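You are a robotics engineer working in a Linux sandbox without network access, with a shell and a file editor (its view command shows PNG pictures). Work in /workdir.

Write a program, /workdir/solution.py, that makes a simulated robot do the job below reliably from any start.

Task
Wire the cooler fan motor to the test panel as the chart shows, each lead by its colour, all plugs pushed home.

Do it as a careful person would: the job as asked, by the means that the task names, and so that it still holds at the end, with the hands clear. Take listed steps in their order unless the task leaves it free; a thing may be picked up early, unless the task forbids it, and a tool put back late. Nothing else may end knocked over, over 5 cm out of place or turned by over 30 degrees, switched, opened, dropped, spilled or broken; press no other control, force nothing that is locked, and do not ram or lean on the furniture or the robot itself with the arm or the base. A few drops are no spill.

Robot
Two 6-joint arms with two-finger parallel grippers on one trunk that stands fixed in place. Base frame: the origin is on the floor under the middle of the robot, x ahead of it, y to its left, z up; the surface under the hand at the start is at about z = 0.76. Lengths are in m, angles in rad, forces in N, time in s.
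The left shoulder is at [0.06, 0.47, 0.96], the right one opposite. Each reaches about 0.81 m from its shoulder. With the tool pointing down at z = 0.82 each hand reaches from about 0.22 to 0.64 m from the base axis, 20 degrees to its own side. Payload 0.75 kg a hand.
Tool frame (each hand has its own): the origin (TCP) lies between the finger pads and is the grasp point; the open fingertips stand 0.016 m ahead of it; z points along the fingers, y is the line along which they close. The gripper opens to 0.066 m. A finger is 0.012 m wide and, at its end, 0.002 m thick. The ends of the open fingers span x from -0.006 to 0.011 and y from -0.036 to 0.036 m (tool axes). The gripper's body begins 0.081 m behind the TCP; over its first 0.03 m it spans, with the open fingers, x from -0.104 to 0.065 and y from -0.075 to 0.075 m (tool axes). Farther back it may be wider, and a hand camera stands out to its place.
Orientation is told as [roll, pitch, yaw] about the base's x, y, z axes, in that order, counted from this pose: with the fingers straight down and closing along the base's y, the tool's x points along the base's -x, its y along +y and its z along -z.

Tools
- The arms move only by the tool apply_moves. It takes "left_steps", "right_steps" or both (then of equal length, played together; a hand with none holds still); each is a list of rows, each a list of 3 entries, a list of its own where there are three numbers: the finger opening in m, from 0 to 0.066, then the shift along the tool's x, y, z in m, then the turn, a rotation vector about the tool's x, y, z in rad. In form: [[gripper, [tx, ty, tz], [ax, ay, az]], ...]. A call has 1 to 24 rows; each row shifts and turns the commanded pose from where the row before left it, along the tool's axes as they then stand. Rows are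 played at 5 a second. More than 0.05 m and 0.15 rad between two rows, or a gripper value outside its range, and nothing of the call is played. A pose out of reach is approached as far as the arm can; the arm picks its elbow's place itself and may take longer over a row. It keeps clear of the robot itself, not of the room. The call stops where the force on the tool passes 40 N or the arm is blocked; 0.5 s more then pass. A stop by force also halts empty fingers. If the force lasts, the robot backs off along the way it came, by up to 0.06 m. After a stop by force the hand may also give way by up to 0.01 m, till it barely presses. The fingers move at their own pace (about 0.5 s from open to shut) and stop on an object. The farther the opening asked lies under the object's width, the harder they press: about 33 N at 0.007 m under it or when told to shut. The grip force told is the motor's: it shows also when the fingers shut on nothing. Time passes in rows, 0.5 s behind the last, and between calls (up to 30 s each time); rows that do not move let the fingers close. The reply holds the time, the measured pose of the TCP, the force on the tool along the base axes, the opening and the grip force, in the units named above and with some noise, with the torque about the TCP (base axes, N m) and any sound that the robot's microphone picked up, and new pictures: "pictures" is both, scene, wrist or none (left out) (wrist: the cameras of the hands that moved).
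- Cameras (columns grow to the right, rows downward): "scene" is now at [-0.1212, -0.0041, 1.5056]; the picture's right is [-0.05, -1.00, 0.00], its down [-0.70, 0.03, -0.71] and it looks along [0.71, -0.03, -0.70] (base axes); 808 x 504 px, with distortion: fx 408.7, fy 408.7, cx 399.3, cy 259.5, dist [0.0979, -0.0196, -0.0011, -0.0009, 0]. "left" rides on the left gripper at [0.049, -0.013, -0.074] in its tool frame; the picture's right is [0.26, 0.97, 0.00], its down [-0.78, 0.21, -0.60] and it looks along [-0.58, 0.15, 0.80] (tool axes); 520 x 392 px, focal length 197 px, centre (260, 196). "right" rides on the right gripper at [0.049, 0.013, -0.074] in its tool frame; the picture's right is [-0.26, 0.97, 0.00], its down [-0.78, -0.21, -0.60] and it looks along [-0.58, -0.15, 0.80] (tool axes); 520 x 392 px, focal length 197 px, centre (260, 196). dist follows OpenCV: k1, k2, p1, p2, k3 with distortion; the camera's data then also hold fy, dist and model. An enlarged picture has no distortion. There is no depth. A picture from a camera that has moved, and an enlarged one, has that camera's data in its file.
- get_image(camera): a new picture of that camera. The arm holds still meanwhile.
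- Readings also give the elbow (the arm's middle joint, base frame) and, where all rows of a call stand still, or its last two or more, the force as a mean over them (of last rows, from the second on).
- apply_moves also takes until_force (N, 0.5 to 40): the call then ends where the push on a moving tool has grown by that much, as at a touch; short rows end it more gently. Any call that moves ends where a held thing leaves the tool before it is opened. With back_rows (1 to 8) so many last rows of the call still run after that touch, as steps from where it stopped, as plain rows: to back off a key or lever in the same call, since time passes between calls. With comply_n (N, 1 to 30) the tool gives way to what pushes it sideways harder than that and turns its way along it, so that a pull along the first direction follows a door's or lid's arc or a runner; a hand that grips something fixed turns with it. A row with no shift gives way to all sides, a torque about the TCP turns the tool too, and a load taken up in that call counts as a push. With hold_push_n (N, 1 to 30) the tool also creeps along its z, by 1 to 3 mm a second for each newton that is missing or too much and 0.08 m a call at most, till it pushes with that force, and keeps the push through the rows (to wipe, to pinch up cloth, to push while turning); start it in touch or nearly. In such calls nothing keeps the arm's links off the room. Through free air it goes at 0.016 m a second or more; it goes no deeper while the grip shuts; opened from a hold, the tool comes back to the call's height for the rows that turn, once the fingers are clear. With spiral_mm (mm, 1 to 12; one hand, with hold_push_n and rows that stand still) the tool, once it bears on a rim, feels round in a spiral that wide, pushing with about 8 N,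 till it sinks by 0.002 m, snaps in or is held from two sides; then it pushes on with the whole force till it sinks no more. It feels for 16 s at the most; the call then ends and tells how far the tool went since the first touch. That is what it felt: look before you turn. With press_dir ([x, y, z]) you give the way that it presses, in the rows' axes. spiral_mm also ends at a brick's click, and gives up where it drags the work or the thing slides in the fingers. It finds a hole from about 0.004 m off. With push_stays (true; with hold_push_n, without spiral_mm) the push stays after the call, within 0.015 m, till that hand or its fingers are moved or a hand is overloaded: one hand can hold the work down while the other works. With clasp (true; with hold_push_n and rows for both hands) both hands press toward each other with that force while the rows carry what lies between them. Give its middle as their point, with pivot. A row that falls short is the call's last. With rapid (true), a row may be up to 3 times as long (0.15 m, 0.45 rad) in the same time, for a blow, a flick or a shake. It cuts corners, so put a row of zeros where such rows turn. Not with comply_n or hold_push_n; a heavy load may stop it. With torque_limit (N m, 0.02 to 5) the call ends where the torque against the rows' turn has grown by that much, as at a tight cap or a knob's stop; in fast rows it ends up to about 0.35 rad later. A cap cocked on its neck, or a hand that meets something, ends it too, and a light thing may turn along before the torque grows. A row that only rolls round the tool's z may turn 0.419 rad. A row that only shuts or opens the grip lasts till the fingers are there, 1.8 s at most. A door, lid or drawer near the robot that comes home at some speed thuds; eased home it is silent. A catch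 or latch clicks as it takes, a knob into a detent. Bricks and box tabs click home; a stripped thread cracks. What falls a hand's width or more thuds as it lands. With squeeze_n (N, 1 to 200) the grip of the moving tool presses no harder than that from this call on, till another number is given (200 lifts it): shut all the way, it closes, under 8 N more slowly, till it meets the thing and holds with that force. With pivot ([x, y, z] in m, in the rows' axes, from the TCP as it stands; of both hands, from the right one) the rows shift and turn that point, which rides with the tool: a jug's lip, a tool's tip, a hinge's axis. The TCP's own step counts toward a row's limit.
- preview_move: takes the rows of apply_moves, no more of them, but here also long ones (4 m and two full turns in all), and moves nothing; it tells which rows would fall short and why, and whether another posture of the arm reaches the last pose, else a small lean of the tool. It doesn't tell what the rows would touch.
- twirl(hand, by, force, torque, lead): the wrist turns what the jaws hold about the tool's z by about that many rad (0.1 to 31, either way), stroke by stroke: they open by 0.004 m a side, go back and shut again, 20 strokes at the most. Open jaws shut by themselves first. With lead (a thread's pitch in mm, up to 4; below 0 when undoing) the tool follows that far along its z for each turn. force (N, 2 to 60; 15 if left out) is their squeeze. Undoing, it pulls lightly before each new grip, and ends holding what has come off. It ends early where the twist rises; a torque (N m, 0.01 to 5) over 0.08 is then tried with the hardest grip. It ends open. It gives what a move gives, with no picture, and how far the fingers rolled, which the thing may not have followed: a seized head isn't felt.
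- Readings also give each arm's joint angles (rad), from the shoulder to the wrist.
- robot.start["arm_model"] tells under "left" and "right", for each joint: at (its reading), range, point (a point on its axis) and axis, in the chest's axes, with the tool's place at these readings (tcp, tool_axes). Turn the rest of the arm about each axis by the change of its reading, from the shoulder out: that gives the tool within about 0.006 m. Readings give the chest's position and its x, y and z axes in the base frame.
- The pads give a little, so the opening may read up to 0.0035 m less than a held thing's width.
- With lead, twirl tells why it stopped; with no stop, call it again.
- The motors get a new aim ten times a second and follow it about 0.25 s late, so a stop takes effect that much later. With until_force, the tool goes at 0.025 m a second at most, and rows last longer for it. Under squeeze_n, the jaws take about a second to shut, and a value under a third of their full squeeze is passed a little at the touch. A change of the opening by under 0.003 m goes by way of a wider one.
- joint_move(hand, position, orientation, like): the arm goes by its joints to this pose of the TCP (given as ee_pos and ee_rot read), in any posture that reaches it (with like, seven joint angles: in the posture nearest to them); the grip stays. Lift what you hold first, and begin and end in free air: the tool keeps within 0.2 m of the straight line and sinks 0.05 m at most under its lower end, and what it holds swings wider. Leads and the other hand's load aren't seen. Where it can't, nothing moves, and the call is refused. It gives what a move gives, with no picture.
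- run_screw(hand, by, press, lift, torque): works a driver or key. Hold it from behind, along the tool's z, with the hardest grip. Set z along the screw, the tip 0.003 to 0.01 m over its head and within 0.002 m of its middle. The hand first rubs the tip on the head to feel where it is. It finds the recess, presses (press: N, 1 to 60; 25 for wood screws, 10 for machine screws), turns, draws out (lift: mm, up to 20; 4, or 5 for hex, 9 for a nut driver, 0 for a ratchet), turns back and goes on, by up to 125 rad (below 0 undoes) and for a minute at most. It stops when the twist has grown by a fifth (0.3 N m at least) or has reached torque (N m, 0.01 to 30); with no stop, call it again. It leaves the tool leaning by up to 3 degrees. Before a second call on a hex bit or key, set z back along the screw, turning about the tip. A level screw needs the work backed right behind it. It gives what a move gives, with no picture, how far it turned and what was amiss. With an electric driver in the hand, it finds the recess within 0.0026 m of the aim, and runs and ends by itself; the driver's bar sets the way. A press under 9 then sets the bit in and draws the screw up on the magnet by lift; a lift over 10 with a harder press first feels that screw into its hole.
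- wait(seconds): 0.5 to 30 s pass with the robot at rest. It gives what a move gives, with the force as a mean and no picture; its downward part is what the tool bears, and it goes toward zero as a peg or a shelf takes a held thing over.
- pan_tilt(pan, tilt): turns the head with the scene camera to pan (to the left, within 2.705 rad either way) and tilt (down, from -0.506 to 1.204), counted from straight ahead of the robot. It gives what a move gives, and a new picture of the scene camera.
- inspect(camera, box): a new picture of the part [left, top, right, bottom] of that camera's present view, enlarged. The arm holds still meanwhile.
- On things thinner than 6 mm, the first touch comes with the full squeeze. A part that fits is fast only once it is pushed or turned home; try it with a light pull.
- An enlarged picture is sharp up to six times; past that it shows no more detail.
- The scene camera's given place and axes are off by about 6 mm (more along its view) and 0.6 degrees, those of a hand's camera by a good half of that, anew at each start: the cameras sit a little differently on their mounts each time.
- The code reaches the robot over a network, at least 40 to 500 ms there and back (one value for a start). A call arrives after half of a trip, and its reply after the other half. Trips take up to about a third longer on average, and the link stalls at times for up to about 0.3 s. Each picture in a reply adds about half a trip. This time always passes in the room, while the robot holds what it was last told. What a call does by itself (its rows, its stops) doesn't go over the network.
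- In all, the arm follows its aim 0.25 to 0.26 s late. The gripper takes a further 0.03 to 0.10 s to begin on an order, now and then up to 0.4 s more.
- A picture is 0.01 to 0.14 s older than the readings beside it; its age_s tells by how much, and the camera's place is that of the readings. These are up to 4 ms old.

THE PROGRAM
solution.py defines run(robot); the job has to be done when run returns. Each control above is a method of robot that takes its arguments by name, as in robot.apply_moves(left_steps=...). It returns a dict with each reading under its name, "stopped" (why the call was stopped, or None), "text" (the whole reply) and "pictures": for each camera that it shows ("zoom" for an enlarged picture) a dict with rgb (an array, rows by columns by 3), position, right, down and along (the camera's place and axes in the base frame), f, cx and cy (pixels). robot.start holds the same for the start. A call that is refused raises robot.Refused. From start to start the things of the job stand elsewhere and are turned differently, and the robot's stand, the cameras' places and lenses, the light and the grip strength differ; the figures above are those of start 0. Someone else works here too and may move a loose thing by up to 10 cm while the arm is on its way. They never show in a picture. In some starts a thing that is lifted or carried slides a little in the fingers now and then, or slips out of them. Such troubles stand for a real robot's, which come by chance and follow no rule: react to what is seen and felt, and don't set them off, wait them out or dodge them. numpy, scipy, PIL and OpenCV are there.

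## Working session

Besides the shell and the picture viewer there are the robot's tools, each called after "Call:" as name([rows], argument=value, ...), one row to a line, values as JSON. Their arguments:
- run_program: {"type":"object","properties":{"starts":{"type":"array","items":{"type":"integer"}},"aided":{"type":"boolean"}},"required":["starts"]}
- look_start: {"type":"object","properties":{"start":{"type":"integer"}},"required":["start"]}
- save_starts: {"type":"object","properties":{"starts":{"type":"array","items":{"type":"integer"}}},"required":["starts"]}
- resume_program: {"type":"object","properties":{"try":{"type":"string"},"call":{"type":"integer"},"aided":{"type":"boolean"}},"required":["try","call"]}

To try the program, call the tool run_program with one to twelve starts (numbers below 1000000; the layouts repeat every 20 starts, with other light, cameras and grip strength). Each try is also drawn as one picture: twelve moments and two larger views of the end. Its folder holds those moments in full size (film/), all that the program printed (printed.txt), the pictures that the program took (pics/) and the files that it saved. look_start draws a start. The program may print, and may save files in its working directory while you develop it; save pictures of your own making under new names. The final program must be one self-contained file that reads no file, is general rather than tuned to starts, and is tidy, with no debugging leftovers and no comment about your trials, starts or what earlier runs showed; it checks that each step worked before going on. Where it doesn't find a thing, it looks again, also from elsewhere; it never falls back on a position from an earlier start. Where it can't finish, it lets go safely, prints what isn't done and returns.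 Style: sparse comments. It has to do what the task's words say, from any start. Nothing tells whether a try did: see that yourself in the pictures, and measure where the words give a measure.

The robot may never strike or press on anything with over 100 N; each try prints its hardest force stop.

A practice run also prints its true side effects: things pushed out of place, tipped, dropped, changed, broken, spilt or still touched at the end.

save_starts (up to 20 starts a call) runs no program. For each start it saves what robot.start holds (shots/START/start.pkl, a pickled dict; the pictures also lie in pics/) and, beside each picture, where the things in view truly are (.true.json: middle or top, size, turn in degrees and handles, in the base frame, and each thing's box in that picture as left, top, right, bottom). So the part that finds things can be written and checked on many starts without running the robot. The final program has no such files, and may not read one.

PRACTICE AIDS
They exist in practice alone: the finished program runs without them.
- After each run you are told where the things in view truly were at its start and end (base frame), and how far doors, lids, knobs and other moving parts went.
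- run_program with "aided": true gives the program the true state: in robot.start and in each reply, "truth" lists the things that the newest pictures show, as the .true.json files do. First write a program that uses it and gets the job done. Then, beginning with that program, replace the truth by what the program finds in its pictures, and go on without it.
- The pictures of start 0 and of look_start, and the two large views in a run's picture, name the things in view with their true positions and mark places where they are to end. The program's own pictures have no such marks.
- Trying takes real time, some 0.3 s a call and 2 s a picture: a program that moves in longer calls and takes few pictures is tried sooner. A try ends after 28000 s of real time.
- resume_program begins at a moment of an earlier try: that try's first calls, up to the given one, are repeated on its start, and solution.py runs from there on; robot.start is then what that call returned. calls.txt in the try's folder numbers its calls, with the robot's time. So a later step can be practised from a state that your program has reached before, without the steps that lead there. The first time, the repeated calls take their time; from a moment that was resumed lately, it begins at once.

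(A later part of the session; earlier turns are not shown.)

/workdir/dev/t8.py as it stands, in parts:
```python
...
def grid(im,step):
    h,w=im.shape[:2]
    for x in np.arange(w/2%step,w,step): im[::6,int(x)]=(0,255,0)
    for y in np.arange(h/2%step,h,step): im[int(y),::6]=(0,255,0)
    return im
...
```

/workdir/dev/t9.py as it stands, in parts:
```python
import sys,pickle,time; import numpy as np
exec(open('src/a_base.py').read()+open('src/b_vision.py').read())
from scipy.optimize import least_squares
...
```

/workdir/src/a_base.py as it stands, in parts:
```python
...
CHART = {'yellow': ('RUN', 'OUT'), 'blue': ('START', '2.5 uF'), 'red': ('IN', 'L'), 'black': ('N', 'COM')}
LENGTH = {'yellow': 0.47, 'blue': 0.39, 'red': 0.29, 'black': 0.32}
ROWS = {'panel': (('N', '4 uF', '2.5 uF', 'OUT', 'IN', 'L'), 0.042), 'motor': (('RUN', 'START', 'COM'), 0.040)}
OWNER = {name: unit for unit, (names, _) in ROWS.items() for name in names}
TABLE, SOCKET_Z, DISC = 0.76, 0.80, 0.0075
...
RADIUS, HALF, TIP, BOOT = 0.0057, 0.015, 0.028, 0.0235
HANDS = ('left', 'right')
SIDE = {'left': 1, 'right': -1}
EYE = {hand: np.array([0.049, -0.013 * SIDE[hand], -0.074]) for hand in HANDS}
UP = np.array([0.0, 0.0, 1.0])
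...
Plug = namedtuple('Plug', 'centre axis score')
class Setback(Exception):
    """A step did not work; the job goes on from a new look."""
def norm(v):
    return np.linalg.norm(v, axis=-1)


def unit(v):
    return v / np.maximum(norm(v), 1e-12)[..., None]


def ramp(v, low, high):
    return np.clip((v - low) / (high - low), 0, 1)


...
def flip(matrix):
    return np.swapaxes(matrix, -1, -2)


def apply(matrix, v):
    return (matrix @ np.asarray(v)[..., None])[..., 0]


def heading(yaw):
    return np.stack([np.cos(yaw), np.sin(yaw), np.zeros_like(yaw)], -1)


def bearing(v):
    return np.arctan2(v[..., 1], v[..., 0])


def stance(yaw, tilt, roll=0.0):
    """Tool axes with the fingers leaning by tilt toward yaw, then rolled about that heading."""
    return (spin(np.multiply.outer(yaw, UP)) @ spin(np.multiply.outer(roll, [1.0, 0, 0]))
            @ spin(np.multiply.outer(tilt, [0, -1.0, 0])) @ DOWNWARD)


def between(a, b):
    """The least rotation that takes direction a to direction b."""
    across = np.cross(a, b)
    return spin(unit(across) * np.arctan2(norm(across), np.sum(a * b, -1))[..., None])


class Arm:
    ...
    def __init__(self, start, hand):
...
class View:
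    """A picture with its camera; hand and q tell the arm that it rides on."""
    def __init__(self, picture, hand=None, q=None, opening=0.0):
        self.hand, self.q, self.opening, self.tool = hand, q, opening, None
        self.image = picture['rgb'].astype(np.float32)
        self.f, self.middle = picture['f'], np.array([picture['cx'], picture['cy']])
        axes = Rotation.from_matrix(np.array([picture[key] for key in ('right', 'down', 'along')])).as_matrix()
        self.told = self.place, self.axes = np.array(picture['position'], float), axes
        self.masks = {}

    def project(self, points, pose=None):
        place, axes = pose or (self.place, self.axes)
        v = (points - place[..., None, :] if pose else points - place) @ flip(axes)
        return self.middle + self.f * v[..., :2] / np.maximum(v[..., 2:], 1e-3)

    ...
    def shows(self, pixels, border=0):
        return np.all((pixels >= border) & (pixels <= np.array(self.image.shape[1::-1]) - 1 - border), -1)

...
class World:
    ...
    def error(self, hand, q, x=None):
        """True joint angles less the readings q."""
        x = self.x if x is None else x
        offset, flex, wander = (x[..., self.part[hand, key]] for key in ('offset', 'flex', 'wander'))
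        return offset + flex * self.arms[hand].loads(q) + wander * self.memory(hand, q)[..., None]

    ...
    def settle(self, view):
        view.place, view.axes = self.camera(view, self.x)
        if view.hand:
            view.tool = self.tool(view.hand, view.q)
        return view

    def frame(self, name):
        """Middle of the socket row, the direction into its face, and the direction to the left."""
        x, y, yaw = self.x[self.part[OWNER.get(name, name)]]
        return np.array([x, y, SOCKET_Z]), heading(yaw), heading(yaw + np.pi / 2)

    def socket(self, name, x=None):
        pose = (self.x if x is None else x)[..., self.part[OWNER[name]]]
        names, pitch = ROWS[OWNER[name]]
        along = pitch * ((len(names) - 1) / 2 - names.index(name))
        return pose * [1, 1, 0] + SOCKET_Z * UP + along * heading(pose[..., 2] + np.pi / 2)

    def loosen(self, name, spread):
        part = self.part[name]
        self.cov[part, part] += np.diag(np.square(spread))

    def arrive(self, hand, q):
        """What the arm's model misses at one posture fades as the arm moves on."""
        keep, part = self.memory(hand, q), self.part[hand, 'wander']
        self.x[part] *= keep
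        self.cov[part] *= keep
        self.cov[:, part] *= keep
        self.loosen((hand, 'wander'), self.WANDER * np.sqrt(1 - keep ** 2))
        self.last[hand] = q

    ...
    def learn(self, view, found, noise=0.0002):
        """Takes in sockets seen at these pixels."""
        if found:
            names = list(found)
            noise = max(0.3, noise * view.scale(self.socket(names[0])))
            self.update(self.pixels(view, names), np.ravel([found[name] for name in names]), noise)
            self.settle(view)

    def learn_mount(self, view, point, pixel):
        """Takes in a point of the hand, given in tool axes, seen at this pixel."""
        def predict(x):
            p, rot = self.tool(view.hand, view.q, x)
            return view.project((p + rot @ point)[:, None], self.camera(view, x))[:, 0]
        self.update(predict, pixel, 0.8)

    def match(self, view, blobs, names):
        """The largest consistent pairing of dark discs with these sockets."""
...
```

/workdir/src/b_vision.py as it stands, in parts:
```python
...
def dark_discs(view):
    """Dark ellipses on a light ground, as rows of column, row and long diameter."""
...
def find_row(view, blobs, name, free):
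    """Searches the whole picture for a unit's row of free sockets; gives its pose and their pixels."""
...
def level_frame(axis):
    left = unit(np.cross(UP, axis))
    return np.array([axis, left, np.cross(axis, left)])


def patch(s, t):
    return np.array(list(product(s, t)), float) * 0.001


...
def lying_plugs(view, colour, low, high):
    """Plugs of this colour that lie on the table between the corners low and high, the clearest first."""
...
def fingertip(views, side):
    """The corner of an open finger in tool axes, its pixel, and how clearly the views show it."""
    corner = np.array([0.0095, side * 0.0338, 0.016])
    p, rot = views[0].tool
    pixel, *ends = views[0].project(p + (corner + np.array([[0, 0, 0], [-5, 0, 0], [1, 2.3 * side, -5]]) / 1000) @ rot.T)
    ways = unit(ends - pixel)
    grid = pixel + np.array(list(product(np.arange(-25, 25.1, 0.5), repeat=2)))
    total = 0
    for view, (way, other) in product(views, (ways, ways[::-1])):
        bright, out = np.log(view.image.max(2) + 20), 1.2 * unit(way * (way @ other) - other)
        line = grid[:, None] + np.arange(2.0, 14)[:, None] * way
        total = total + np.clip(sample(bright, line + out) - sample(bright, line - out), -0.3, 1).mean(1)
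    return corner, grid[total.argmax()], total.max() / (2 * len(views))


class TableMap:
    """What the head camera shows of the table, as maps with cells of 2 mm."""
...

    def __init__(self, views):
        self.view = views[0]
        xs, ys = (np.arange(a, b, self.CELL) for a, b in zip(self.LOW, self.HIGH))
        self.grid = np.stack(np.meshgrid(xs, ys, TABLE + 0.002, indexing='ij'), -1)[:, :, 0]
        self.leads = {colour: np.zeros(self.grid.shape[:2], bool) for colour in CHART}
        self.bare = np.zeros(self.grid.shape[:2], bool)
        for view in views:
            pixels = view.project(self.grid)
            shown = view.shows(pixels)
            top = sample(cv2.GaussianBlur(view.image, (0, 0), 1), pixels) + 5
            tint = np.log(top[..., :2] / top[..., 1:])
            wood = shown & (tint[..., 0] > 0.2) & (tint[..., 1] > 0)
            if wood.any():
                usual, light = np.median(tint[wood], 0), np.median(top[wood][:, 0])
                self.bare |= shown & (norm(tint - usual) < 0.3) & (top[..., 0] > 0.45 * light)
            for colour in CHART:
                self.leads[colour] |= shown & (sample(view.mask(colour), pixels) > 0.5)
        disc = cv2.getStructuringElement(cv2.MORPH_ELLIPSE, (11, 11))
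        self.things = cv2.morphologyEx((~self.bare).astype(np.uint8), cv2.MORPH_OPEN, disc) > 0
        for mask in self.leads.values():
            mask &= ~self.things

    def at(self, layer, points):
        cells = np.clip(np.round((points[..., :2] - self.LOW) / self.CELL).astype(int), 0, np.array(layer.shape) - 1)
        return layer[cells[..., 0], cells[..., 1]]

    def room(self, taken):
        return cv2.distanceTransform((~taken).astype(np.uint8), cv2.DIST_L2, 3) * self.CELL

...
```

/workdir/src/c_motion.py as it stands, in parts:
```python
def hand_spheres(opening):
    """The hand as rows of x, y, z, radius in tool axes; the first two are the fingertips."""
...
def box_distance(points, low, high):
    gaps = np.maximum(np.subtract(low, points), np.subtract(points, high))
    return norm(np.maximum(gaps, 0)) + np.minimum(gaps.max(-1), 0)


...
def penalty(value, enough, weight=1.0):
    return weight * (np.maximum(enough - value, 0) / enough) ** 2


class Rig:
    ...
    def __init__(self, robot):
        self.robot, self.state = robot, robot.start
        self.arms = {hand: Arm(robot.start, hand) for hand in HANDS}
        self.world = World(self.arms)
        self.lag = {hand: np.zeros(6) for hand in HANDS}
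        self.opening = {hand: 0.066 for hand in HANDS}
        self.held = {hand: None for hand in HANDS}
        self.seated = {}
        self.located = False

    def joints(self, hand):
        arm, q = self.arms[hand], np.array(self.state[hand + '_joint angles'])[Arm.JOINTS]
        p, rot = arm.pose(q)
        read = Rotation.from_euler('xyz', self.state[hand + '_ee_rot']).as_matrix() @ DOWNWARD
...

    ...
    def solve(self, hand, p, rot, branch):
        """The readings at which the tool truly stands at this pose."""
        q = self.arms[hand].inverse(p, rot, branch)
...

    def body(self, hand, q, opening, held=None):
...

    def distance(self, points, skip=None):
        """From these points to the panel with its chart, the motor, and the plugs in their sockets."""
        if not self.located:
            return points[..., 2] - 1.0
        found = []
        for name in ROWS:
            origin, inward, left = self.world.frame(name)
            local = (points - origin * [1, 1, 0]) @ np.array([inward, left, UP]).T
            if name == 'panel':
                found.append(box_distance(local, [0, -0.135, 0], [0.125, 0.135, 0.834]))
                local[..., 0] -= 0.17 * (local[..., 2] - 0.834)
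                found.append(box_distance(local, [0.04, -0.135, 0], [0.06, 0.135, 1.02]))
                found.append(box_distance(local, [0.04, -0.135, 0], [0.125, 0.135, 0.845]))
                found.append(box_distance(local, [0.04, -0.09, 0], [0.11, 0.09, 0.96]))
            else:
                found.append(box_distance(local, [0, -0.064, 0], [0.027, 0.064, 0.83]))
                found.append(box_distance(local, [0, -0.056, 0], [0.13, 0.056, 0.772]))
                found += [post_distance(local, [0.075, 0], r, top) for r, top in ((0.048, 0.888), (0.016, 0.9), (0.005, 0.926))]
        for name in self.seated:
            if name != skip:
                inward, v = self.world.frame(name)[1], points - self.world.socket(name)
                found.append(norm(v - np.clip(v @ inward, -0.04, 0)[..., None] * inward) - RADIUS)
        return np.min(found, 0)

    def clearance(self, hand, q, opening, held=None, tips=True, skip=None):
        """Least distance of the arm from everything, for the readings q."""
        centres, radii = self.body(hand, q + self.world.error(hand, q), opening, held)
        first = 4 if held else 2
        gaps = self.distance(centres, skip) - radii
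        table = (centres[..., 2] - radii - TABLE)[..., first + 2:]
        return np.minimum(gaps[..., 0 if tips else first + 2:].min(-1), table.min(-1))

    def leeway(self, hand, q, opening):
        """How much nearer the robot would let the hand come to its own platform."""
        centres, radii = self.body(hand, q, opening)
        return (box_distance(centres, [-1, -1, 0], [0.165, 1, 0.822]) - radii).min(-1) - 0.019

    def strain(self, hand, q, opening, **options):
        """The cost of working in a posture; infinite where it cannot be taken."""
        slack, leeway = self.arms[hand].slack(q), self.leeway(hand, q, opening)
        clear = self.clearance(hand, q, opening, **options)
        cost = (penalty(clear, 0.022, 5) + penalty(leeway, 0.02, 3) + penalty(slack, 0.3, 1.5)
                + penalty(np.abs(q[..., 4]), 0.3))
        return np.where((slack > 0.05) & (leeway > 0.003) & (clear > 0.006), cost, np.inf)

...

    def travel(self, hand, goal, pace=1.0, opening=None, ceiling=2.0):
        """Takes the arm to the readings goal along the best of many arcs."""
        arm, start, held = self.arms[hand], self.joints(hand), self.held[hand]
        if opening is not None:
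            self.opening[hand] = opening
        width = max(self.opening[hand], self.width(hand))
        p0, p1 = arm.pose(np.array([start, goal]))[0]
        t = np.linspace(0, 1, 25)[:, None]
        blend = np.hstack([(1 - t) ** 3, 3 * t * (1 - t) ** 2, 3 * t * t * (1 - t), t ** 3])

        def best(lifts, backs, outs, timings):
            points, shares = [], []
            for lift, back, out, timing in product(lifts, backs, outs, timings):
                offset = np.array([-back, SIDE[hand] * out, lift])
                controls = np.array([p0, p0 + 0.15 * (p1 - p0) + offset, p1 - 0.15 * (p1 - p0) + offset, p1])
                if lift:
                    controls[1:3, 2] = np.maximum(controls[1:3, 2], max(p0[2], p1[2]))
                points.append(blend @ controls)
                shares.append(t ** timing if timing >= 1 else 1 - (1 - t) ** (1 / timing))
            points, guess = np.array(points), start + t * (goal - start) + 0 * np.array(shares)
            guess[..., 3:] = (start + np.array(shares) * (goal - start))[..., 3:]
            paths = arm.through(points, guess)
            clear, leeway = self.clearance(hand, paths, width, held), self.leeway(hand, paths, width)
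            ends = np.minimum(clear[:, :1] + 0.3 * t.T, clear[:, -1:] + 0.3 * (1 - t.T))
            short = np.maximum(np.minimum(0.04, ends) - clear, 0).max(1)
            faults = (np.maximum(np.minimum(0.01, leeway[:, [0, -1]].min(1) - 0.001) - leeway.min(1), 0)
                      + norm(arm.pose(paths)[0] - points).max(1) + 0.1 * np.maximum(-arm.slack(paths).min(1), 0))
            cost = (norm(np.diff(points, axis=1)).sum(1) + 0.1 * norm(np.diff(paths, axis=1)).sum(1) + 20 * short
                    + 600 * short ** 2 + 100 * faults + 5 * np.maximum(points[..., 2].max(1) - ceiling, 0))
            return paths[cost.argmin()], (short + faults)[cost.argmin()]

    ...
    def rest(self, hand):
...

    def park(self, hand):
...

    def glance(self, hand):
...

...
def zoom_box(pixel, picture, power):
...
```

```bash
cd /workdir; python3 - <<'E'
import re
p='src/b_vision.py'; s=open(p).read()
s=s.replace("corner = np.array([0.0095, side * 0.0338, 0.016])","corner = np.array([0.0084, side * 0.0334, 0.016])")
s=s.replace('''    def __init__(self, views):
        self.view = views[0]
''','''    def __init__(self, views, hidden):
        self.view = views[0]
''')
s=s.replace('''        self.things = cv2.morphologyEx((~self.bare).astype(np.uint8), cv2.MORPH_OPEN, disc) > 0
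        for mask in self.leads.values():
            mask &= ~self.things
''','''        solid = cv2.morphologyEx((~self.bare).astype(np.uint8), cv2.MORPH_OPEN, disc) > 0
        shade = cv2.resize(hidden(self.grid[2::5, 2::5], 0.012).astype(np.uint8), self.bare.shape[::-1]) > 0
        self.things = solid & ~shade & (self.grid[..., 0] > 0.24)
        for mask in self.leads.values():
            mask &= ~solid & ~shade
''')
open(p,'w').write(s)

p='src/c_motion.py'; s=open(p).read()
s=s.replace('''    def distance(self, points, skip=None):
        """From these points to the panel with its chart, the motor, and the plugs in their sockets."""
''','''    def distance(self, points, plugs=()):
        """From these points to the panel with its chart, the motor, and the plugs in the named sockets."""
''')
s=s.replace('''        for name in self.seated:
            if name != skip:
                inward, v = self.world.frame(name)[1], points - self.world.socket(name)
                found.append(norm(v - np.clip(v @ inward, -0.04, 0)[..., None] * inward) - RADIUS)
''','''        for name in plugs:
            inward, v = self.world.frame(name)[1], points - self.world.socket(name)
            found.append(norm(v - np.clip(v @ inward, -0.04, 0)[..., None] * inward) - RADIUS)
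''')
s=s.replace('''    def clearance(self, hand, q, opening, held=None, tips=True, skip=None):
        """Least distance of the arm from everything, for the readings q."""
        centres, radii = self.body(hand, q + self.world.error(hand, q), opening, held)
        first = 4 if held else 2
        gaps = self.distance(centres, skip) - radii
        table = (centres[..., 2] - radii - TABLE)[..., first + 2:]
        return np.minimum(gaps[..., 0 if tips else first + 2:].min(-1), table.min(-1))
''','''    def clearance(self, hand, q, opening, held=None, close=False, skip=None):
        """Least distance of the arm from everything, for the readings q; close is for work with the fingertips."""
        centres, radii = self.body(hand, q + self.world.error(hand, q), opening, held)
        fingers = 6 if held else 4
        gaps = self.distance(centres, self.seated - {skip}) - radii
        gaps[..., :fingers] += 0.014 * close
        return np.minimum(gaps.min(-1), (centres[..., 2] - radii - TABLE)[..., fingers:].min(-1))
''')
s=s.replace("self.seated = {}","self.seated = set()")
s=s.replace("return (box_distance(centres, [-1, -1, 0], [0.165, 1, 0.822]) - radii).min(-1) - 0.019",
"return (box_distance(centres, [-1, -1, 0], [0.153, 1, 0.815]) - radii).min(-1) - 0.032")
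s=s.replace("(leeway > 0.003)","(leeway > 0.001)")
s=s.replace('''    def travel(self, hand, goal, pace=1.0, opening=None, ceiling=2.0):
        """Takes the arm to the readings goal along the best of many arcs."""''','''    def travel(self, hand, goal, pace=1.0, opening=None, anchor=None):
        """Takes the arm to the readings goal along the best of many arcs; anchor is where a held lead ends."""''')
s=s.replace('''            ends = np.minimum(clear[:, :1] + 0.3 * t.T, clear[:, -1:] + 0.3 * (1 - t.T))
            short = np.maximum(np.minimum(0.04, ends) - clear, 0).max(1)
''','''            short = shortfall(clear)
            if held:
                short += 0.5 * shortfall(self.distance(points * [1, 1, 0] + (TABLE + 0.02) * UP))
            if anchor is not None:
                far = norm(points - anchor)
                short += 0.3 * (far.max(1) - far[:, [0, -1]].max(1))
''')
s=s.replace('''+ 600 * short ** 2 + 100 * faults + 5 * np.maximum(points[..., 2].max(1) - ceiling, 0))''','''+ 600 * short ** 2 + 100 * faults)''')
s=s.replace('''        def best(lifts, backs, outs, timings):''','''        def shortfall(gaps):
            ends = np.minimum(gaps[:, :1] + 0.3 * t.T, gaps[:, -1:] + 0.3 * (1 - t.T))
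            return np.maximum(np.minimum(0.04, ends) - gaps, 0).max(1)

        def best(lifts, backs, outs, timings):''')
open(p,'w').write(s)
E
cat > src/d_plan.py <<'E'


Plan = namedtuple('Plan', 'cost hand branch tilt skew plug socket')
TILTS = np.radians([10, 16, 21, 26, 31, 36])
SKEWS = np.radians([-36, -24, -12, 0, 12, 24, 36])
ROLLS = np.radians([-40, -30, -20, -10, 0, 10, 20, 30, 40])
BRANCHES = np.array([1, -1])
JAW, RELEASE, HOVER, PIN = 0.026, 0.02, 0.07, TIP - HALF


def mesh(*values):
    return [a.ravel() for a in np.meshgrid(*values, indexing='ij')]


def flat(points, z=0.0):
    return points * [1, 1, 0] + np.multiply.outer(z, UP)


def grasp_pose(centre, yaw, tilt):
    """The tool with its fingertips on the table, to either side of a lying plug."""
    ahead = 0.006 * np.cos(tilt) + 0.016 * np.sin(tilt) - 0.007
    height = 0.011 * np.sin(tilt) + 0.016 * np.cos(tilt)
    return flat(centre, TABLE + height) - np.asarray(ahead)[..., None] * heading(yaw), stance(yaw, tilt)


def usual_hold(tilt):
    p, rot = grasp_pose(np.zeros(3), 0.0, tilt)
    return Plug(apply(flip(rot), (TABLE + RADIUS) * UP - p), rot[..., 0, :], 1.0)


class Scout(Rig):
    """Finds the motor, the panel and the plugs."""

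    def overlook(self, point, focal=1150):
        box = zoom_box(View(self.scene).project(point), self.scene, focal / self.scene['f'])
        return self.world.settle(View(self.robot.inspect(camera='scene', box=box)['pictures']['zoom']))

    def hidden(self, points, margin=0.0):
        """Whether the motor or the panel stands between the head camera and these points."""
        rays = self.views[0].place - points
        steps = np.arange(0, 0.27, 0.01)[:, None] * (rays / rays[..., 2:])[..., None, :]
        return self.distance(points[..., None, :] + steps).min(-1) < margin

    def locate(self, views, units=ROWS):
        """Brings the poses of the units up to date; tells whether their free sockets were all found."""
        discs, complete = [dark_discs(view) for view in views], True
        for name in units:
            free = [socket for socket in ROWS[name][0] if socket not in self.seated]
            enough = min(len(free), max(3, len(free) - 2))
            found = [self.world.match(view, blobs, free) if self.located else {} for view, blobs in zip(views, discs)]
            if max(map(len, found)) < enough:
                rows = [find_row(view, blobs, name, free) for view, blobs in zip(views, discs) if len(blobs)]
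                pose, hits = max(rows, key=lambda row: len(row[1]), default=(None, {}))
                if len(hits) >= max(enough, 3):
                    self.world.reset(name, pose)
                    found = [self.world.match(view, blobs, free) for view, blobs in zip(views, discs)]
            complete &= max(map(len, found)) >= enough
            for i, view in enumerate(views):
                if len(found[i]) >= min(2, len(free)):
                    self.world.learn(view, found[i])
                    used = np.array(list(found[i].values())).reshape(-1, 1, 2)
                    discs[i] = discs[i][np.all(norm(discs[i][:, :2] - used) > 1, 0)]
        return complete

    def look(self):
        for hand in HANDS:
            self.park(hand)
        for tilt, x in ((0.9, 0.42), (0.75, 0.55), (1.05, 0.35)):
            if self.scene is None:
                self.state = self.robot.pan_tilt(pan=0.0, tilt=tilt)
                self.scene = self.state['pictures']['scene']
            self.views = [self.overlook(np.array([x, y, TABLE])) for y in (0, 0.3, -0.3)]
            if self.locate(self.views) or self.located:
                self.located = True
                self.table = TableMap([self.world.settle(view) for view in self.views], self.hidden)
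                return
            self.scene = None
        raise Setback('the sockets of the motor and the panel are not to be seen')

    def loose_plugs(self, colour, views):
        found = [plug for view in views for plug in lying_plugs(view, colour, TableMap.LOW + 0.04, TableMap.HIGH - 0.04)
                 if plug.score > 0.6 and self.distance(plug.centre) > 0.008
                 and (view.hand or not self.hidden(plug.centre) and self.table.around(plug.centre) > 0.4)]
        plugs = []
        for plug in sorted(found, key=lambda plug: -plug.score):
            if all(norm(plug.centre - other.centre) > 0.011 for other in plugs):
                plugs.append(plug)
        return plugs[:len(set(CHART[colour]) - self.seated)]

    def calibrate(self, hand):
        """Shows the sockets to a hand's camera from several sides, to learn where that arm truly stands."""
        views = []
        for swing, dip, far in ((55, 38, 0.34), (25, 58, 0.27), (0, 48, 0.23)):
            origin, inward, left = self.world.frame('panel')
            more, turn, aside, branch = mesh((0, 0.03, 0.06), np.radians([0, 10, 20]), (0.06, 0.1, 0.14), BRANCHES)
            yaw, dip = bearing(inward) - SIDE[hand] * (np.radians(swing) + turn), np.radians(dip)
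            rot = stance(yaw, np.pi / 2 - dip - 0.2)
            eye = origin + SIDE[hand] * aside[:, None] * left - (far + more)[:, None] * (np.cos(dip) * heading(yaw) - np.sin(dip) * UP)
            q = self.solve(hand, eye - rot @ EYE[hand], rot, branch)
            cost = (self.strain(hand, q, 0.066) + penalty(self.clearance(hand, q, 0.066), 0.05, 8)
                    + 5 * more + turn + 3 * np.abs(aside - 0.08) + 0.3 * norm(q - self.joints(hand)))
            if np.isfinite(cost.min()):
                self.travel(hand, q[cost.argmin()], opening=0.066)
                views.append(self.glance(hand))
                self.sight(views[-1], 3)
        for side in (1, -1) if views else ():
            corner, pixel, clarity = fingertip([self.world.settle(view) for view in views], side)
            if clarity > 0.25:
                self.world.learn_mount(views[-1], corner, pixel)

    def sight(self, view, least):
        """Takes in the free sockets that a hand's camera shows."""
        found = self.world.match(view, dark_discs(view), [name for name in OWNER if name not in self.seated])
        if len(found) < least:
            return {}
        self.world.learn(view, found)
        return found


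class Planner(Scout):
    """Chooses arm, grasp and posture."""

    def facing(self, name, held, roll, gap, rise=0.0):
        """The tool with a held plug in line with a socket and its tip this far before the face."""
        inward = self.world.frame(name)[1]
        rot = stance(bearing(inward), np.arcsin(held.axis[..., 2]), roll)
        rot = between(apply(rot, held.axis), inward) @ rot
        return self.world.socket(name) - gap * inward + rise * UP - apply(rot, held.centre + TIP * held.axis), rot

    def insertions(self, hand, name, held, roll, branch):
        """The cost of each way into a socket, and the readings at which it begins."""
        seat, front, above = (self.solve(hand, *self.facing(name, held, roll, *where), branch)
                              for where in ((-PIN,), (0.026,), (0.045, 0.1)))
        cost = (self.strain(hand, seat, RELEASE, close=True, skip=name)
                + (self.strain(hand, front, 0.01, close=True, skip=name) + self.strain(hand, above, 0.01)) / 2)
        return cost + 1.5 * roll ** 2 + 3 * np.maximum(norm(seat - above) + norm(seat - front) - 1.2, 0), above

    def grasps(self, hand, centre, yaw, tilt, branch):
        """The cost of each way to grasp a lying plug, and the readings at which it begins."""
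        p, rot = grasp_pose(centre, yaw, tilt)
        low, high = self.solve(hand, p, rot, branch), self.solve(hand, p + HOVER * UP, rot, branch)
        spheres = hand_spheres(JAW)[2:]
        undersides = p[..., None, :] + spheres[:, :3] @ flip(rot) - spheres[:, 3:] * UP
        crowding = (self.table.may_be_filled(undersides) * ramp(undersides[..., 2], 0.88, 0.8)).max(-1)
        return (self.strain(hand, low, JAW, close=True) + self.strain(hand, high, JAW) / 2 + 4 * crowding
                + 3 * np.maximum(norm(high - low) - 0.7, 0) + 4 * (tilt - 0.43) ** 2), high

    def entangled(self, colour, plug):
        """Whether other wires lie where the fingers close."""
        points = plug.centre + patch(range(-14, 10, 3), (-14, -11, -8, 8, 11, 14)) @ level_frame(plug.axis)[:2]
        return any(self.table.at(layer, points).sum() > 2 for other, layer in self.table.leads.items()
                   if other not in (colour, 'black'))

    def plan(self, plug, socket, hands=HANDS):
        """The best way to take a lying plug to a socket, or with no socket just to pick it up."""
        plans = []
        for hand in hands:
            tilt, skew, branch = mesh(TILTS, SKEWS, BRANCHES)
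            cost, q = self.grasps(hand, plug.centre, bearing(plug.axis) + skew, tilt, branch)
            cost = cost + 4 * skew ** 2 + 0.1 * norm(q - self.rest(hand))
            if socket:
                held_tilt, roll, side = mesh(TILTS, ROLLS, BRANCHES)
                after, goal = self.insertions(hand, socket, usual_hold(held_tilt), roll, side)
                cost += np.where(tilt[:, None] == held_tilt, after + 0.08 * norm(q[:, None] - goal) ** 2, np.inf).min(1)
            i = cost.argmin()
            plans.append(Plan(cost[i], hand, branch[i], tilt[i], skew[i], plug, socket))
        return min(plans, key=lambda plan: plan.cost)

    def mouth(self, name):
        """Where the wire leaves a plug in this socket."""
        return self.world.socket(name) - 0.045 * self.world.frame(name)[1]

    def spots(self):
        """Open places on the table, with a cost for how narrow each is."""
        x, y = mesh(np.arange(0.23, 0.56, 0.015), np.arange(-0.44, 0.45, 0.025))
        points = np.stack([x, y, 0 * x + TABLE + RADIUS], -1)
        taken = ~self.table.bare | np.any(list(self.table.leads.values()), 0)
        room = self.table.at(self.table.room(taken), points)
        keep = (self.table.around(points) > 0.6) & (self.distance(points, self.seated) > 0.045)
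        return points[keep], penalty(room[keep], 0.035, 4)

    def onward(self, centres, yaws, socket):
        """The cost of taking plugs that lay like this to a socket."""
        costs = []
        for hand, tilt in product(HANDS, TILTS[[2, 3, 4]]):
            after, goal = self.insertions(hand, socket, usual_hold(tilt), *mesh(ROLLS, BRANCHES))
            for branch in BRANCHES if np.isfinite(after.min()) else ():
                cost, q = self.grasps(hand, centres, yaws, tilt + 0 * yaws, branch)
                costs.append(cost + (after + 0.08 * norm(q[:, None] - goal) ** 2).min(1))
        return np.min(costs + [np.full(len(centres), np.inf)], 0)

    def choose(self, colour, plugs):
        """The next step with a lead: a plan, and the other plug if that can stay where it lies."""
        open_sockets = [name for name in CHART[colour] if name not in self.seated]
        plans = {(i, name): self.plan(plug, name) for i, plug in enumerate(plugs) for name in open_sockets}
        options = []
        for (i, name), plan in plans.items():
            cost = plan.cost + 3 * self.entangled(colour, plan.plug) + 4 * max(0.85 - plan.plug.score, 0)
            if len(open_sockets) == 1:
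                options.append((cost, plan, None))
                continue
            last = open_sockets[1 - open_sockets.index(name)]
            options.append((cost + 9, plan, None))
            if len(plugs) == 2 and self.may_stay(colour, plugs[1 - i], name):
                options.append((cost + min(plans[1 - i, last].cost, 6 + self.plan(plugs[1 - i], None).cost), plan, plugs[1 - i]))
        for plug in plugs:
            plan = self.plan(plug, None)
            options.append((plan.cost + (8 if len(open_sockets) == 1 else 18), plan, None))
        return min(options, key=lambda option: option[0])[1:]

    def may_stay(self, colour, plug, name):
        """Whether the lead reaches a socket without dragging this plug or cutting far across a unit."""
        tail, mouth = plug.centre - 0.03 * plug.axis, self.mouth(name)
        line = flat(np.linspace(tail, mouth, 30), TABLE + 0.02)
        return norm(tail - mouth) < LENGTH[colour] - 0.07 and np.mean(self.distance(line) < 0) < 0.3
E
python3 - <<'E'
p='/workdir/src/a_base.py'; s=open(p).read()
s=s.replace('''    def arrive(self, hand, q):''','''    def reset(self, name, pose):
        part = self.part[name]
        self.x[part] = pose
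        self.cov[part], self.cov[:, part] = 0, 0
        self.loosen(name, [0.012, 0.012, 0.05])

    def arrive(self, hand, q):''')
open(p,'w').write(s)
p='/workdir/src/b_vision.py'; s=open(p).read()
s=s.replace('''    def room(self, taken):''','''    def around(self, points):
        """The share of bare table on a ring round each point."""
        return self.at(self.bare, points[..., None, :] + 0.03 * heading(np.linspace(0, 6, 22))).mean(-1)

    def room(self, taken):''')
open(p,'w').write(s)
p='/workdir/src/c_motion.py'; s=open(p).read()
s=s.replace("        self.located = False\n","        self.located, self.scene, self.views, self.table = False, None, [], None\n")
open(p,'w').write(s)
E
cat > dev/tplan.py <<'E'
import sys,pickle,time,json,glob; import numpy as np
exec(''.join(open('src/'+f).read() for f in ('a_base.py','b_vision.py','c_motion.py','d_plan.py')))
np.set_printoptions(precision=3,suppress=True,linewidth=170)
class T:
    def may_be_filled(s,p): return np.zeros(p.shape[:-1],bool)
    leads={}
def setup(s):
    class R: start=pickle.load(open(f'shots/{s}/start.pkl','rb'))
    P=Planner(R); P.table=T(); P.located=True; TT={}
    for f in glob.glob(f'shots/{s}/pics/*true.json'):
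        for t in json.load(open(f))['things']: TT[(t['name'],tuple(t['centre']))]=t
    plugs={c:[] for c in CHART}
    for (n,c),t in TT.items():
        for u,nn,dep in(('panel','fan test panel',0.0625),('motor','cooler fan motor',0.065)):
            if n==nn: yaw=np.radians(t['yaw']+90); P.world.reset(u,[*(np.array(c)-dep*heading(yaw))[:2],yaw])
        if 'banana' in n:
            col=n.split()[0]; ax=heading(np.radians(t['yaw']+(-90 if col in('yellow','blue') else 90)))
            plugs[col].append(Plug(np.array(c)-0.002*ax,ax,1))
    return P,plugs
if __name__=='__main__':
  for s in map(int,sys.argv[1:]):
    P,plugs=setup(s); out=[]; t=time.time()
    for c in ('yellow','blue','black','red'):
        f=lambda p:'%s%s %.1f t%d s%d'%(p.hand[0].upper(),'+' if p.branch>0 else '-',p.cost,np.degrees(p.tilt)+.5,np.degrees(p.skew))
        pl,other=P.choose(c,plugs[c]); o='%s: %s>%s'%(c[:3],f(pl),pl.socket); P.seated.add(pl.socket or CHART[c][0])
        if other is not None: p2,_=P.choose(c,[other]); o+=' , %s>%s'%(f(p2),p2.socket)
        else: o+=' HANG'
        P.seated|=set(CHART[c]); out.append(o)
    print(s,' | '.join(out),'%.0fs'%(time.time()-t),flush=True)
E
(python3 dev/tplan.py 0 1 2 3 4 5 6 7 8 9 > /tmp/a &  python3 dev/tplan.py 10 11 12 13 14 15 16 17 18 19 > /tmp/b; wait); cat /tmp/a /tmp/b
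```

```text
0 yel: L+ 1.8 t31 s12>OUT , L+ 4.5 t26 s36>RUN | blu: L+ 1.0 t26 s0>START , L+ 1.4 t31 s0>2.5 uF | bla: R+ 1.0 t26 s0>N HANG | red: R+ 0.7 t31 s0>L , R+ 0.8 t31 s0>IN 4s
1 yel: L+ 0.9 t21 s0>RUN , L+ 1.9 t31 s0>OUT | blu: L+ 1.0 t21 s0>START , L+ 1.5 t31 s0>2.5 uF | bla: R+ 1.2 t36 s0>N HANG | red: R+ 0.9 t26 s0>L , R+ 0.9 t26 s0>IN 5s
2 yel: L+ 0.9 t21 s0>RUN , L+ 2.2 t26 s-24>OUT | blu: L+ 1.0 t21 s0>START , L+ 1.1 t26 s0>2.5 uF | bla: R+ 1.2 t26 s0>N HANG | red: R+ 1.7 t26 s24>L , R+ 1.0 t26 s12>IN 4s
3 yel: L+ 1.2 t26 s0>OUT , L+ 2.0 t36 s12>RUN | blu: L+ 1.2 t16 s0>START , L+ 1.0 t26 s0>2.5 uF | bla: R+ 1.1 t31 s0>N HANG | red: R+ 3.1 t26 s36>IN HANG 4s
4 yel: L+ 0.9 t16 s0>RUN , L+ 2.6 t36 s0>OUT | blu: L+ 0.5 t21 s0>START , L+ 1.5 t36 s0>2.5 uF | bla: R+ 1.3 t31 s0>N HANG | red: R+ 0.8 t31 s0>L , R+ 0.9 t31 s0>IN 4s
5 yel: L+ 1.0 t26 s0>RUN , L+ 1.5 t31 s0>OUT | blu: L+ 0.7 t31 s0>START , L+ 1.1 t31 s0>2.5 uF | bla: R+ 0.9 t31 s0>N HANG | red: R+ 0.7 t31 s0>L , R+ 0.7 t31 s0>IN 4s
6 yel: L+ 1.0 t26 s0>RUN , L+ 1.3 t26 s0>OUT | blu: L+ 0.9 t26 s0>START , L+ 1.1 t26 s0>2.5 uF | bla: R+ 1.0 t31 s0>N HANG | red: R+ 0.8 t31 s0>L , R+ 0.8 t31 s0>IN 4s
7 yel: L+ 0.7 t16 s0>RUN , L+ inf t10 s-36>OUT | blu: L+ 1.0 t31 s0>START , L+ 1.3 t26 s0>2.5 uF | bla: R+ 0.8 t26 s0>N HANG | red: R+ 0.7 t31 s0>L , R+ 0.8 t31 s0>IN 4s
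8 yel: L+ 1.6 t31 s0>OUT , L+ 1.0 t21 s12>RUN | blu: L+ 0.8 t21 s0>START , L+ 1.2 t31 s0>2.5 uF | bla: R+ 1.3 t26 s0>N HANG | red: R+ 0.9 t26 s0>L , R+ 1.0 t26 s0>IN 4s
9 yel: L+ 2.2 t26 s0>OUT , L+ 5.0 t31 s36>RUN | blu: L+ 0.8 t26 s0>START , L+ 1.6 t26 s0>2.5 uF | bla: R+ 1.2 t26 s0>COM HANG | red: R+ 1.0 t26 s0>L , R+ 1.0 t26 s0>IN 4s
10 yel: L+ 2.3 t31 s-12>OUT , L+ 1.2 t16 s12>RUN | blu: L+ 1.1 t26 s0>START , L+ 1.4 t26 s0>2.5 uF | bla: R+ 1.0 t26 s0>N HANG | red: R+ 0.9 t26 s0>L , R+ 0.9 t26 s0>IN 4s
11 yel: L+ 1.6 t31 s0>OUT , L+ 1.6 t21 s24>RUN | blu: L+ 1.0 t26 s0>START , L+ 1.4 t31 s0>2.5 uF | bla: R+ 1.2 t26 s0>N HANG | red: R+ 0.8 t26 s0>L , R+ 0.9 t26 s0>IN 4s
12 yel: L+ 0.6 t16 s0>RUN , L+ 1.1 t31 s0>OUT | blu: L+ 1.0 t31 s0>START , L+ 1.1 t31 s0>2.5 uF | bla: R+ 1.0 t31 s0>N HANG | red: R+ 0.8 t31 s0>L , R+ 0.9 t31 s0>IN 4s
13 yel: L+ 0.9 t26 s0>RUN , L+ 1.2 t26 s0>OUT | blu: L+ 0.9 t26 s0>START , L+ 1.1 t26 s0>2.5 uF | bla: R+ 1.0 t26 s0>N HANG | red: R+ 1.2 t26 s12>L , R+ 1.0 t26 s0>IN 4s
14 yel: L+ 3.2 t31 s-36>OUT , L+ 0.8 t21 s0>RUN | blu: L+ 1.0 t21 s0>START , L+ 1.2 t26 s0>2.5 uF | bla: R+ 1.1 t31 s0>N HANG | red: R+ 1.1 t26 s12>L , R+ 0.9 t26 s0>IN 4s
15 yel: L+ 0.9 t26 s0>RUN , L+ 1.2 t26 s0>OUT | blu: L+ 2.1 t16 s12>START , L+ 1.8 t26 s12>2.5 uF | bla: R+ 1.1 t31 s0>N HANG | red: R+ 1.9 t26 s24>L , R+ 1.5 t26 s12>IN 4s
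16 yel: R+ 2.9 t26 s-24>OUT , L+ 3.1 t10 s24>RUN | blu: L+ 0.9 t26 s0>START , L+ 1.6 t26 s0>2.5 uF | bla: R+ 1.1 t26 s0>N HANG | red: R+ 0.9 t26 s0>L , R+ 0.9 t26 s0>IN 4s
17 yel: L+ 1.1 t31 s0>OUT , L+ 0.7 t16 s0>RUN | blu: L+ 1.0 t26 s0>START , L+ 1.2 t31 s0>2.5 uF | bla: R+ 1.3 t26 s0>N HANG | red: R+ 0.9 t31 s12>IN , R+ 0.7 t26 s0>L 4s
18 yel: L+ 0.7 t16 s0>RUN , L+ 1.1 t31 s0>OUT | blu: L+ 0.9 t26 s0>START , L+ 1.1 t31 s0>2.5 uF | bla: R+ 1.0 t31 s0>N HANG | red: R+ 0.8 t26 s0>L , R+ 0.9 t26 s0>IN 4s
19 yel: L+ 0.7 t31 s0>RUN , L+ 1.1 t31 s0>OUT | blu: L+ 1.0 t26 s0>START , L+ 1.2 t26 s0>2.5 uF | bla: R+ 0.9 t31 s0>N HANG | red: R+ 0.8 t26 s0>L , R+ 0.8 t26 s0>IN 4s
```

```bash
cd /workdir; python3 - <<'E'
p='src/d_plan.py'; s=open(p).read()
a=s.index("    def choose(self"); b=s.index("    def may_stay")
s=s[:a]+'''    def choose(self, colour, plugs):
        """The next step with a lead: a plan, and whether its other plug can stay as it is."""
        free = [name for name in CHART[colour] if name not in self.seated]
        options = []
        for plug in plugs:
            doubt = 3 * self.entangled(colour, plug) + 4 * max(0.85 - plug.score, 0)
            for name in free + [None]:
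                plan = self.plan(plug, name)
                cost = plan.cost + doubt + (0 if name else 9)
                options.append((cost + 8 * (len(free) - 1), plan, len(free) == 1 or not name))
                for other in plugs if name and np.isfinite(cost) else ():
                    if other is not plug and self.may_stay(colour, other, name):
                        self.seated.add(name)
                        options.append((cost + self.plan(other, free[1 - free.index(name)]).cost, plan, True))
                        self.seated.remove(name)
        return min(options, key=lambda option: option[0])[1:]

'''+s[b:]
open(p,'w').write(s)
p='dev/tplan.py'; s=open(p).read()
s=s.replace("pl,other=P.choose(c,plugs[c]);","pl,stay=P.choose(c,plugs[c]); other=[x for x in plugs[c] if x is not pl.plug][0] if stay else None;")
s=s.replace("for c in ('yellow','blue','black','red'):","for c in ('yellow','blue'):")
open(p,'w').write(s)
E
(python3 dev/tplan.py 0 1 2 3 4 7 > /tmp/a &  python3 dev/tplan.py 8 9 10 11 14 16 > /tmp/b; wait); cat /tmp/a /tmp/b
```

```text
0 yel: L+ 1.8 t31 s12>OUT , L+ 4.5 t26 s36>RUN | blu: L+ 1.0 t26 s0>START , L+ 1.4 t31 s0>2.5 uF 3s
1 yel: L+ 0.9 t21 s0>RUN , L+ 1.9 t31 s0>OUT | blu: L+ 1.0 t21 s0>START , L+ 1.5 t31 s0>2.5 uF 2s
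2 yel: L+ 0.9 t21 s0>RUN , L+ 2.2 t26 s-24>OUT | blu: L+ 1.0 t21 s0>START , L+ 1.1 t26 s0>2.5 uF 3s
3 yel: L+ 1.2 t26 s0>OUT , L+ 2.0 t36 s12>RUN | blu: L+ 1.2 t16 s0>START , L+ 1.0 t26 s0>2.5 uF 3s
4 yel: L+ 0.9 t16 s0>RUN , L+ 2.6 t36 s0>OUT | blu: L+ 0.5 t21 s0>START , L+ 1.5 t36 s0>2.5 uF 3s
7 yel: L+ 4.2 t36 s36>OUT , L+ 0.7 t16 s0>RUN | blu: L+ 1.0 t31 s0>START , L+ 1.3 t26 s0>2.5 uF 3s
8 yel: L+ 1.6 t31 s0>OUT , L+ 1.0 t21 s12>RUN | blu: L+ 0.8 t21 s0>START , L+ 1.2 t31 s0>2.5 uF 3s
9 yel: L+ 2.2 t26 s0>OUT , L+ 5.0 t31 s36>RUN | blu: L+ 0.8 t26 s0>START , L+ 1.6 t26 s0>2.5 uF 3s
10 yel: L+ 2.3 t31 s-12>OUT , L+ 1.2 t16 s12>RUN | blu: L+ 1.1 t26 s0>START , L+ 1.4 t26 s0>2.5 uF 3s
11 yel: L+ 1.6 t31 s0>OUT , L+ 1.6 t21 s24>RUN | blu: L+ 1.0 t26 s0>START , L+ 1.4 t31 s0>2.5 uF 3s
14 yel: L+ 3.2 t31 s-36>OUT , L+ 0.8 t21 s0>RUN | blu: L+ 1.0 t21 s0>START , L+ 1.2 t26 s0>2.5 uF 3s
16 yel: R+ 2.9 t26 s-24>OUT , L+ 3.1 t10 s24>RUN | blu: L+ 0.9 t26 s0>START , L+ 1.6 t26 s0>2.5 uF 3s
```

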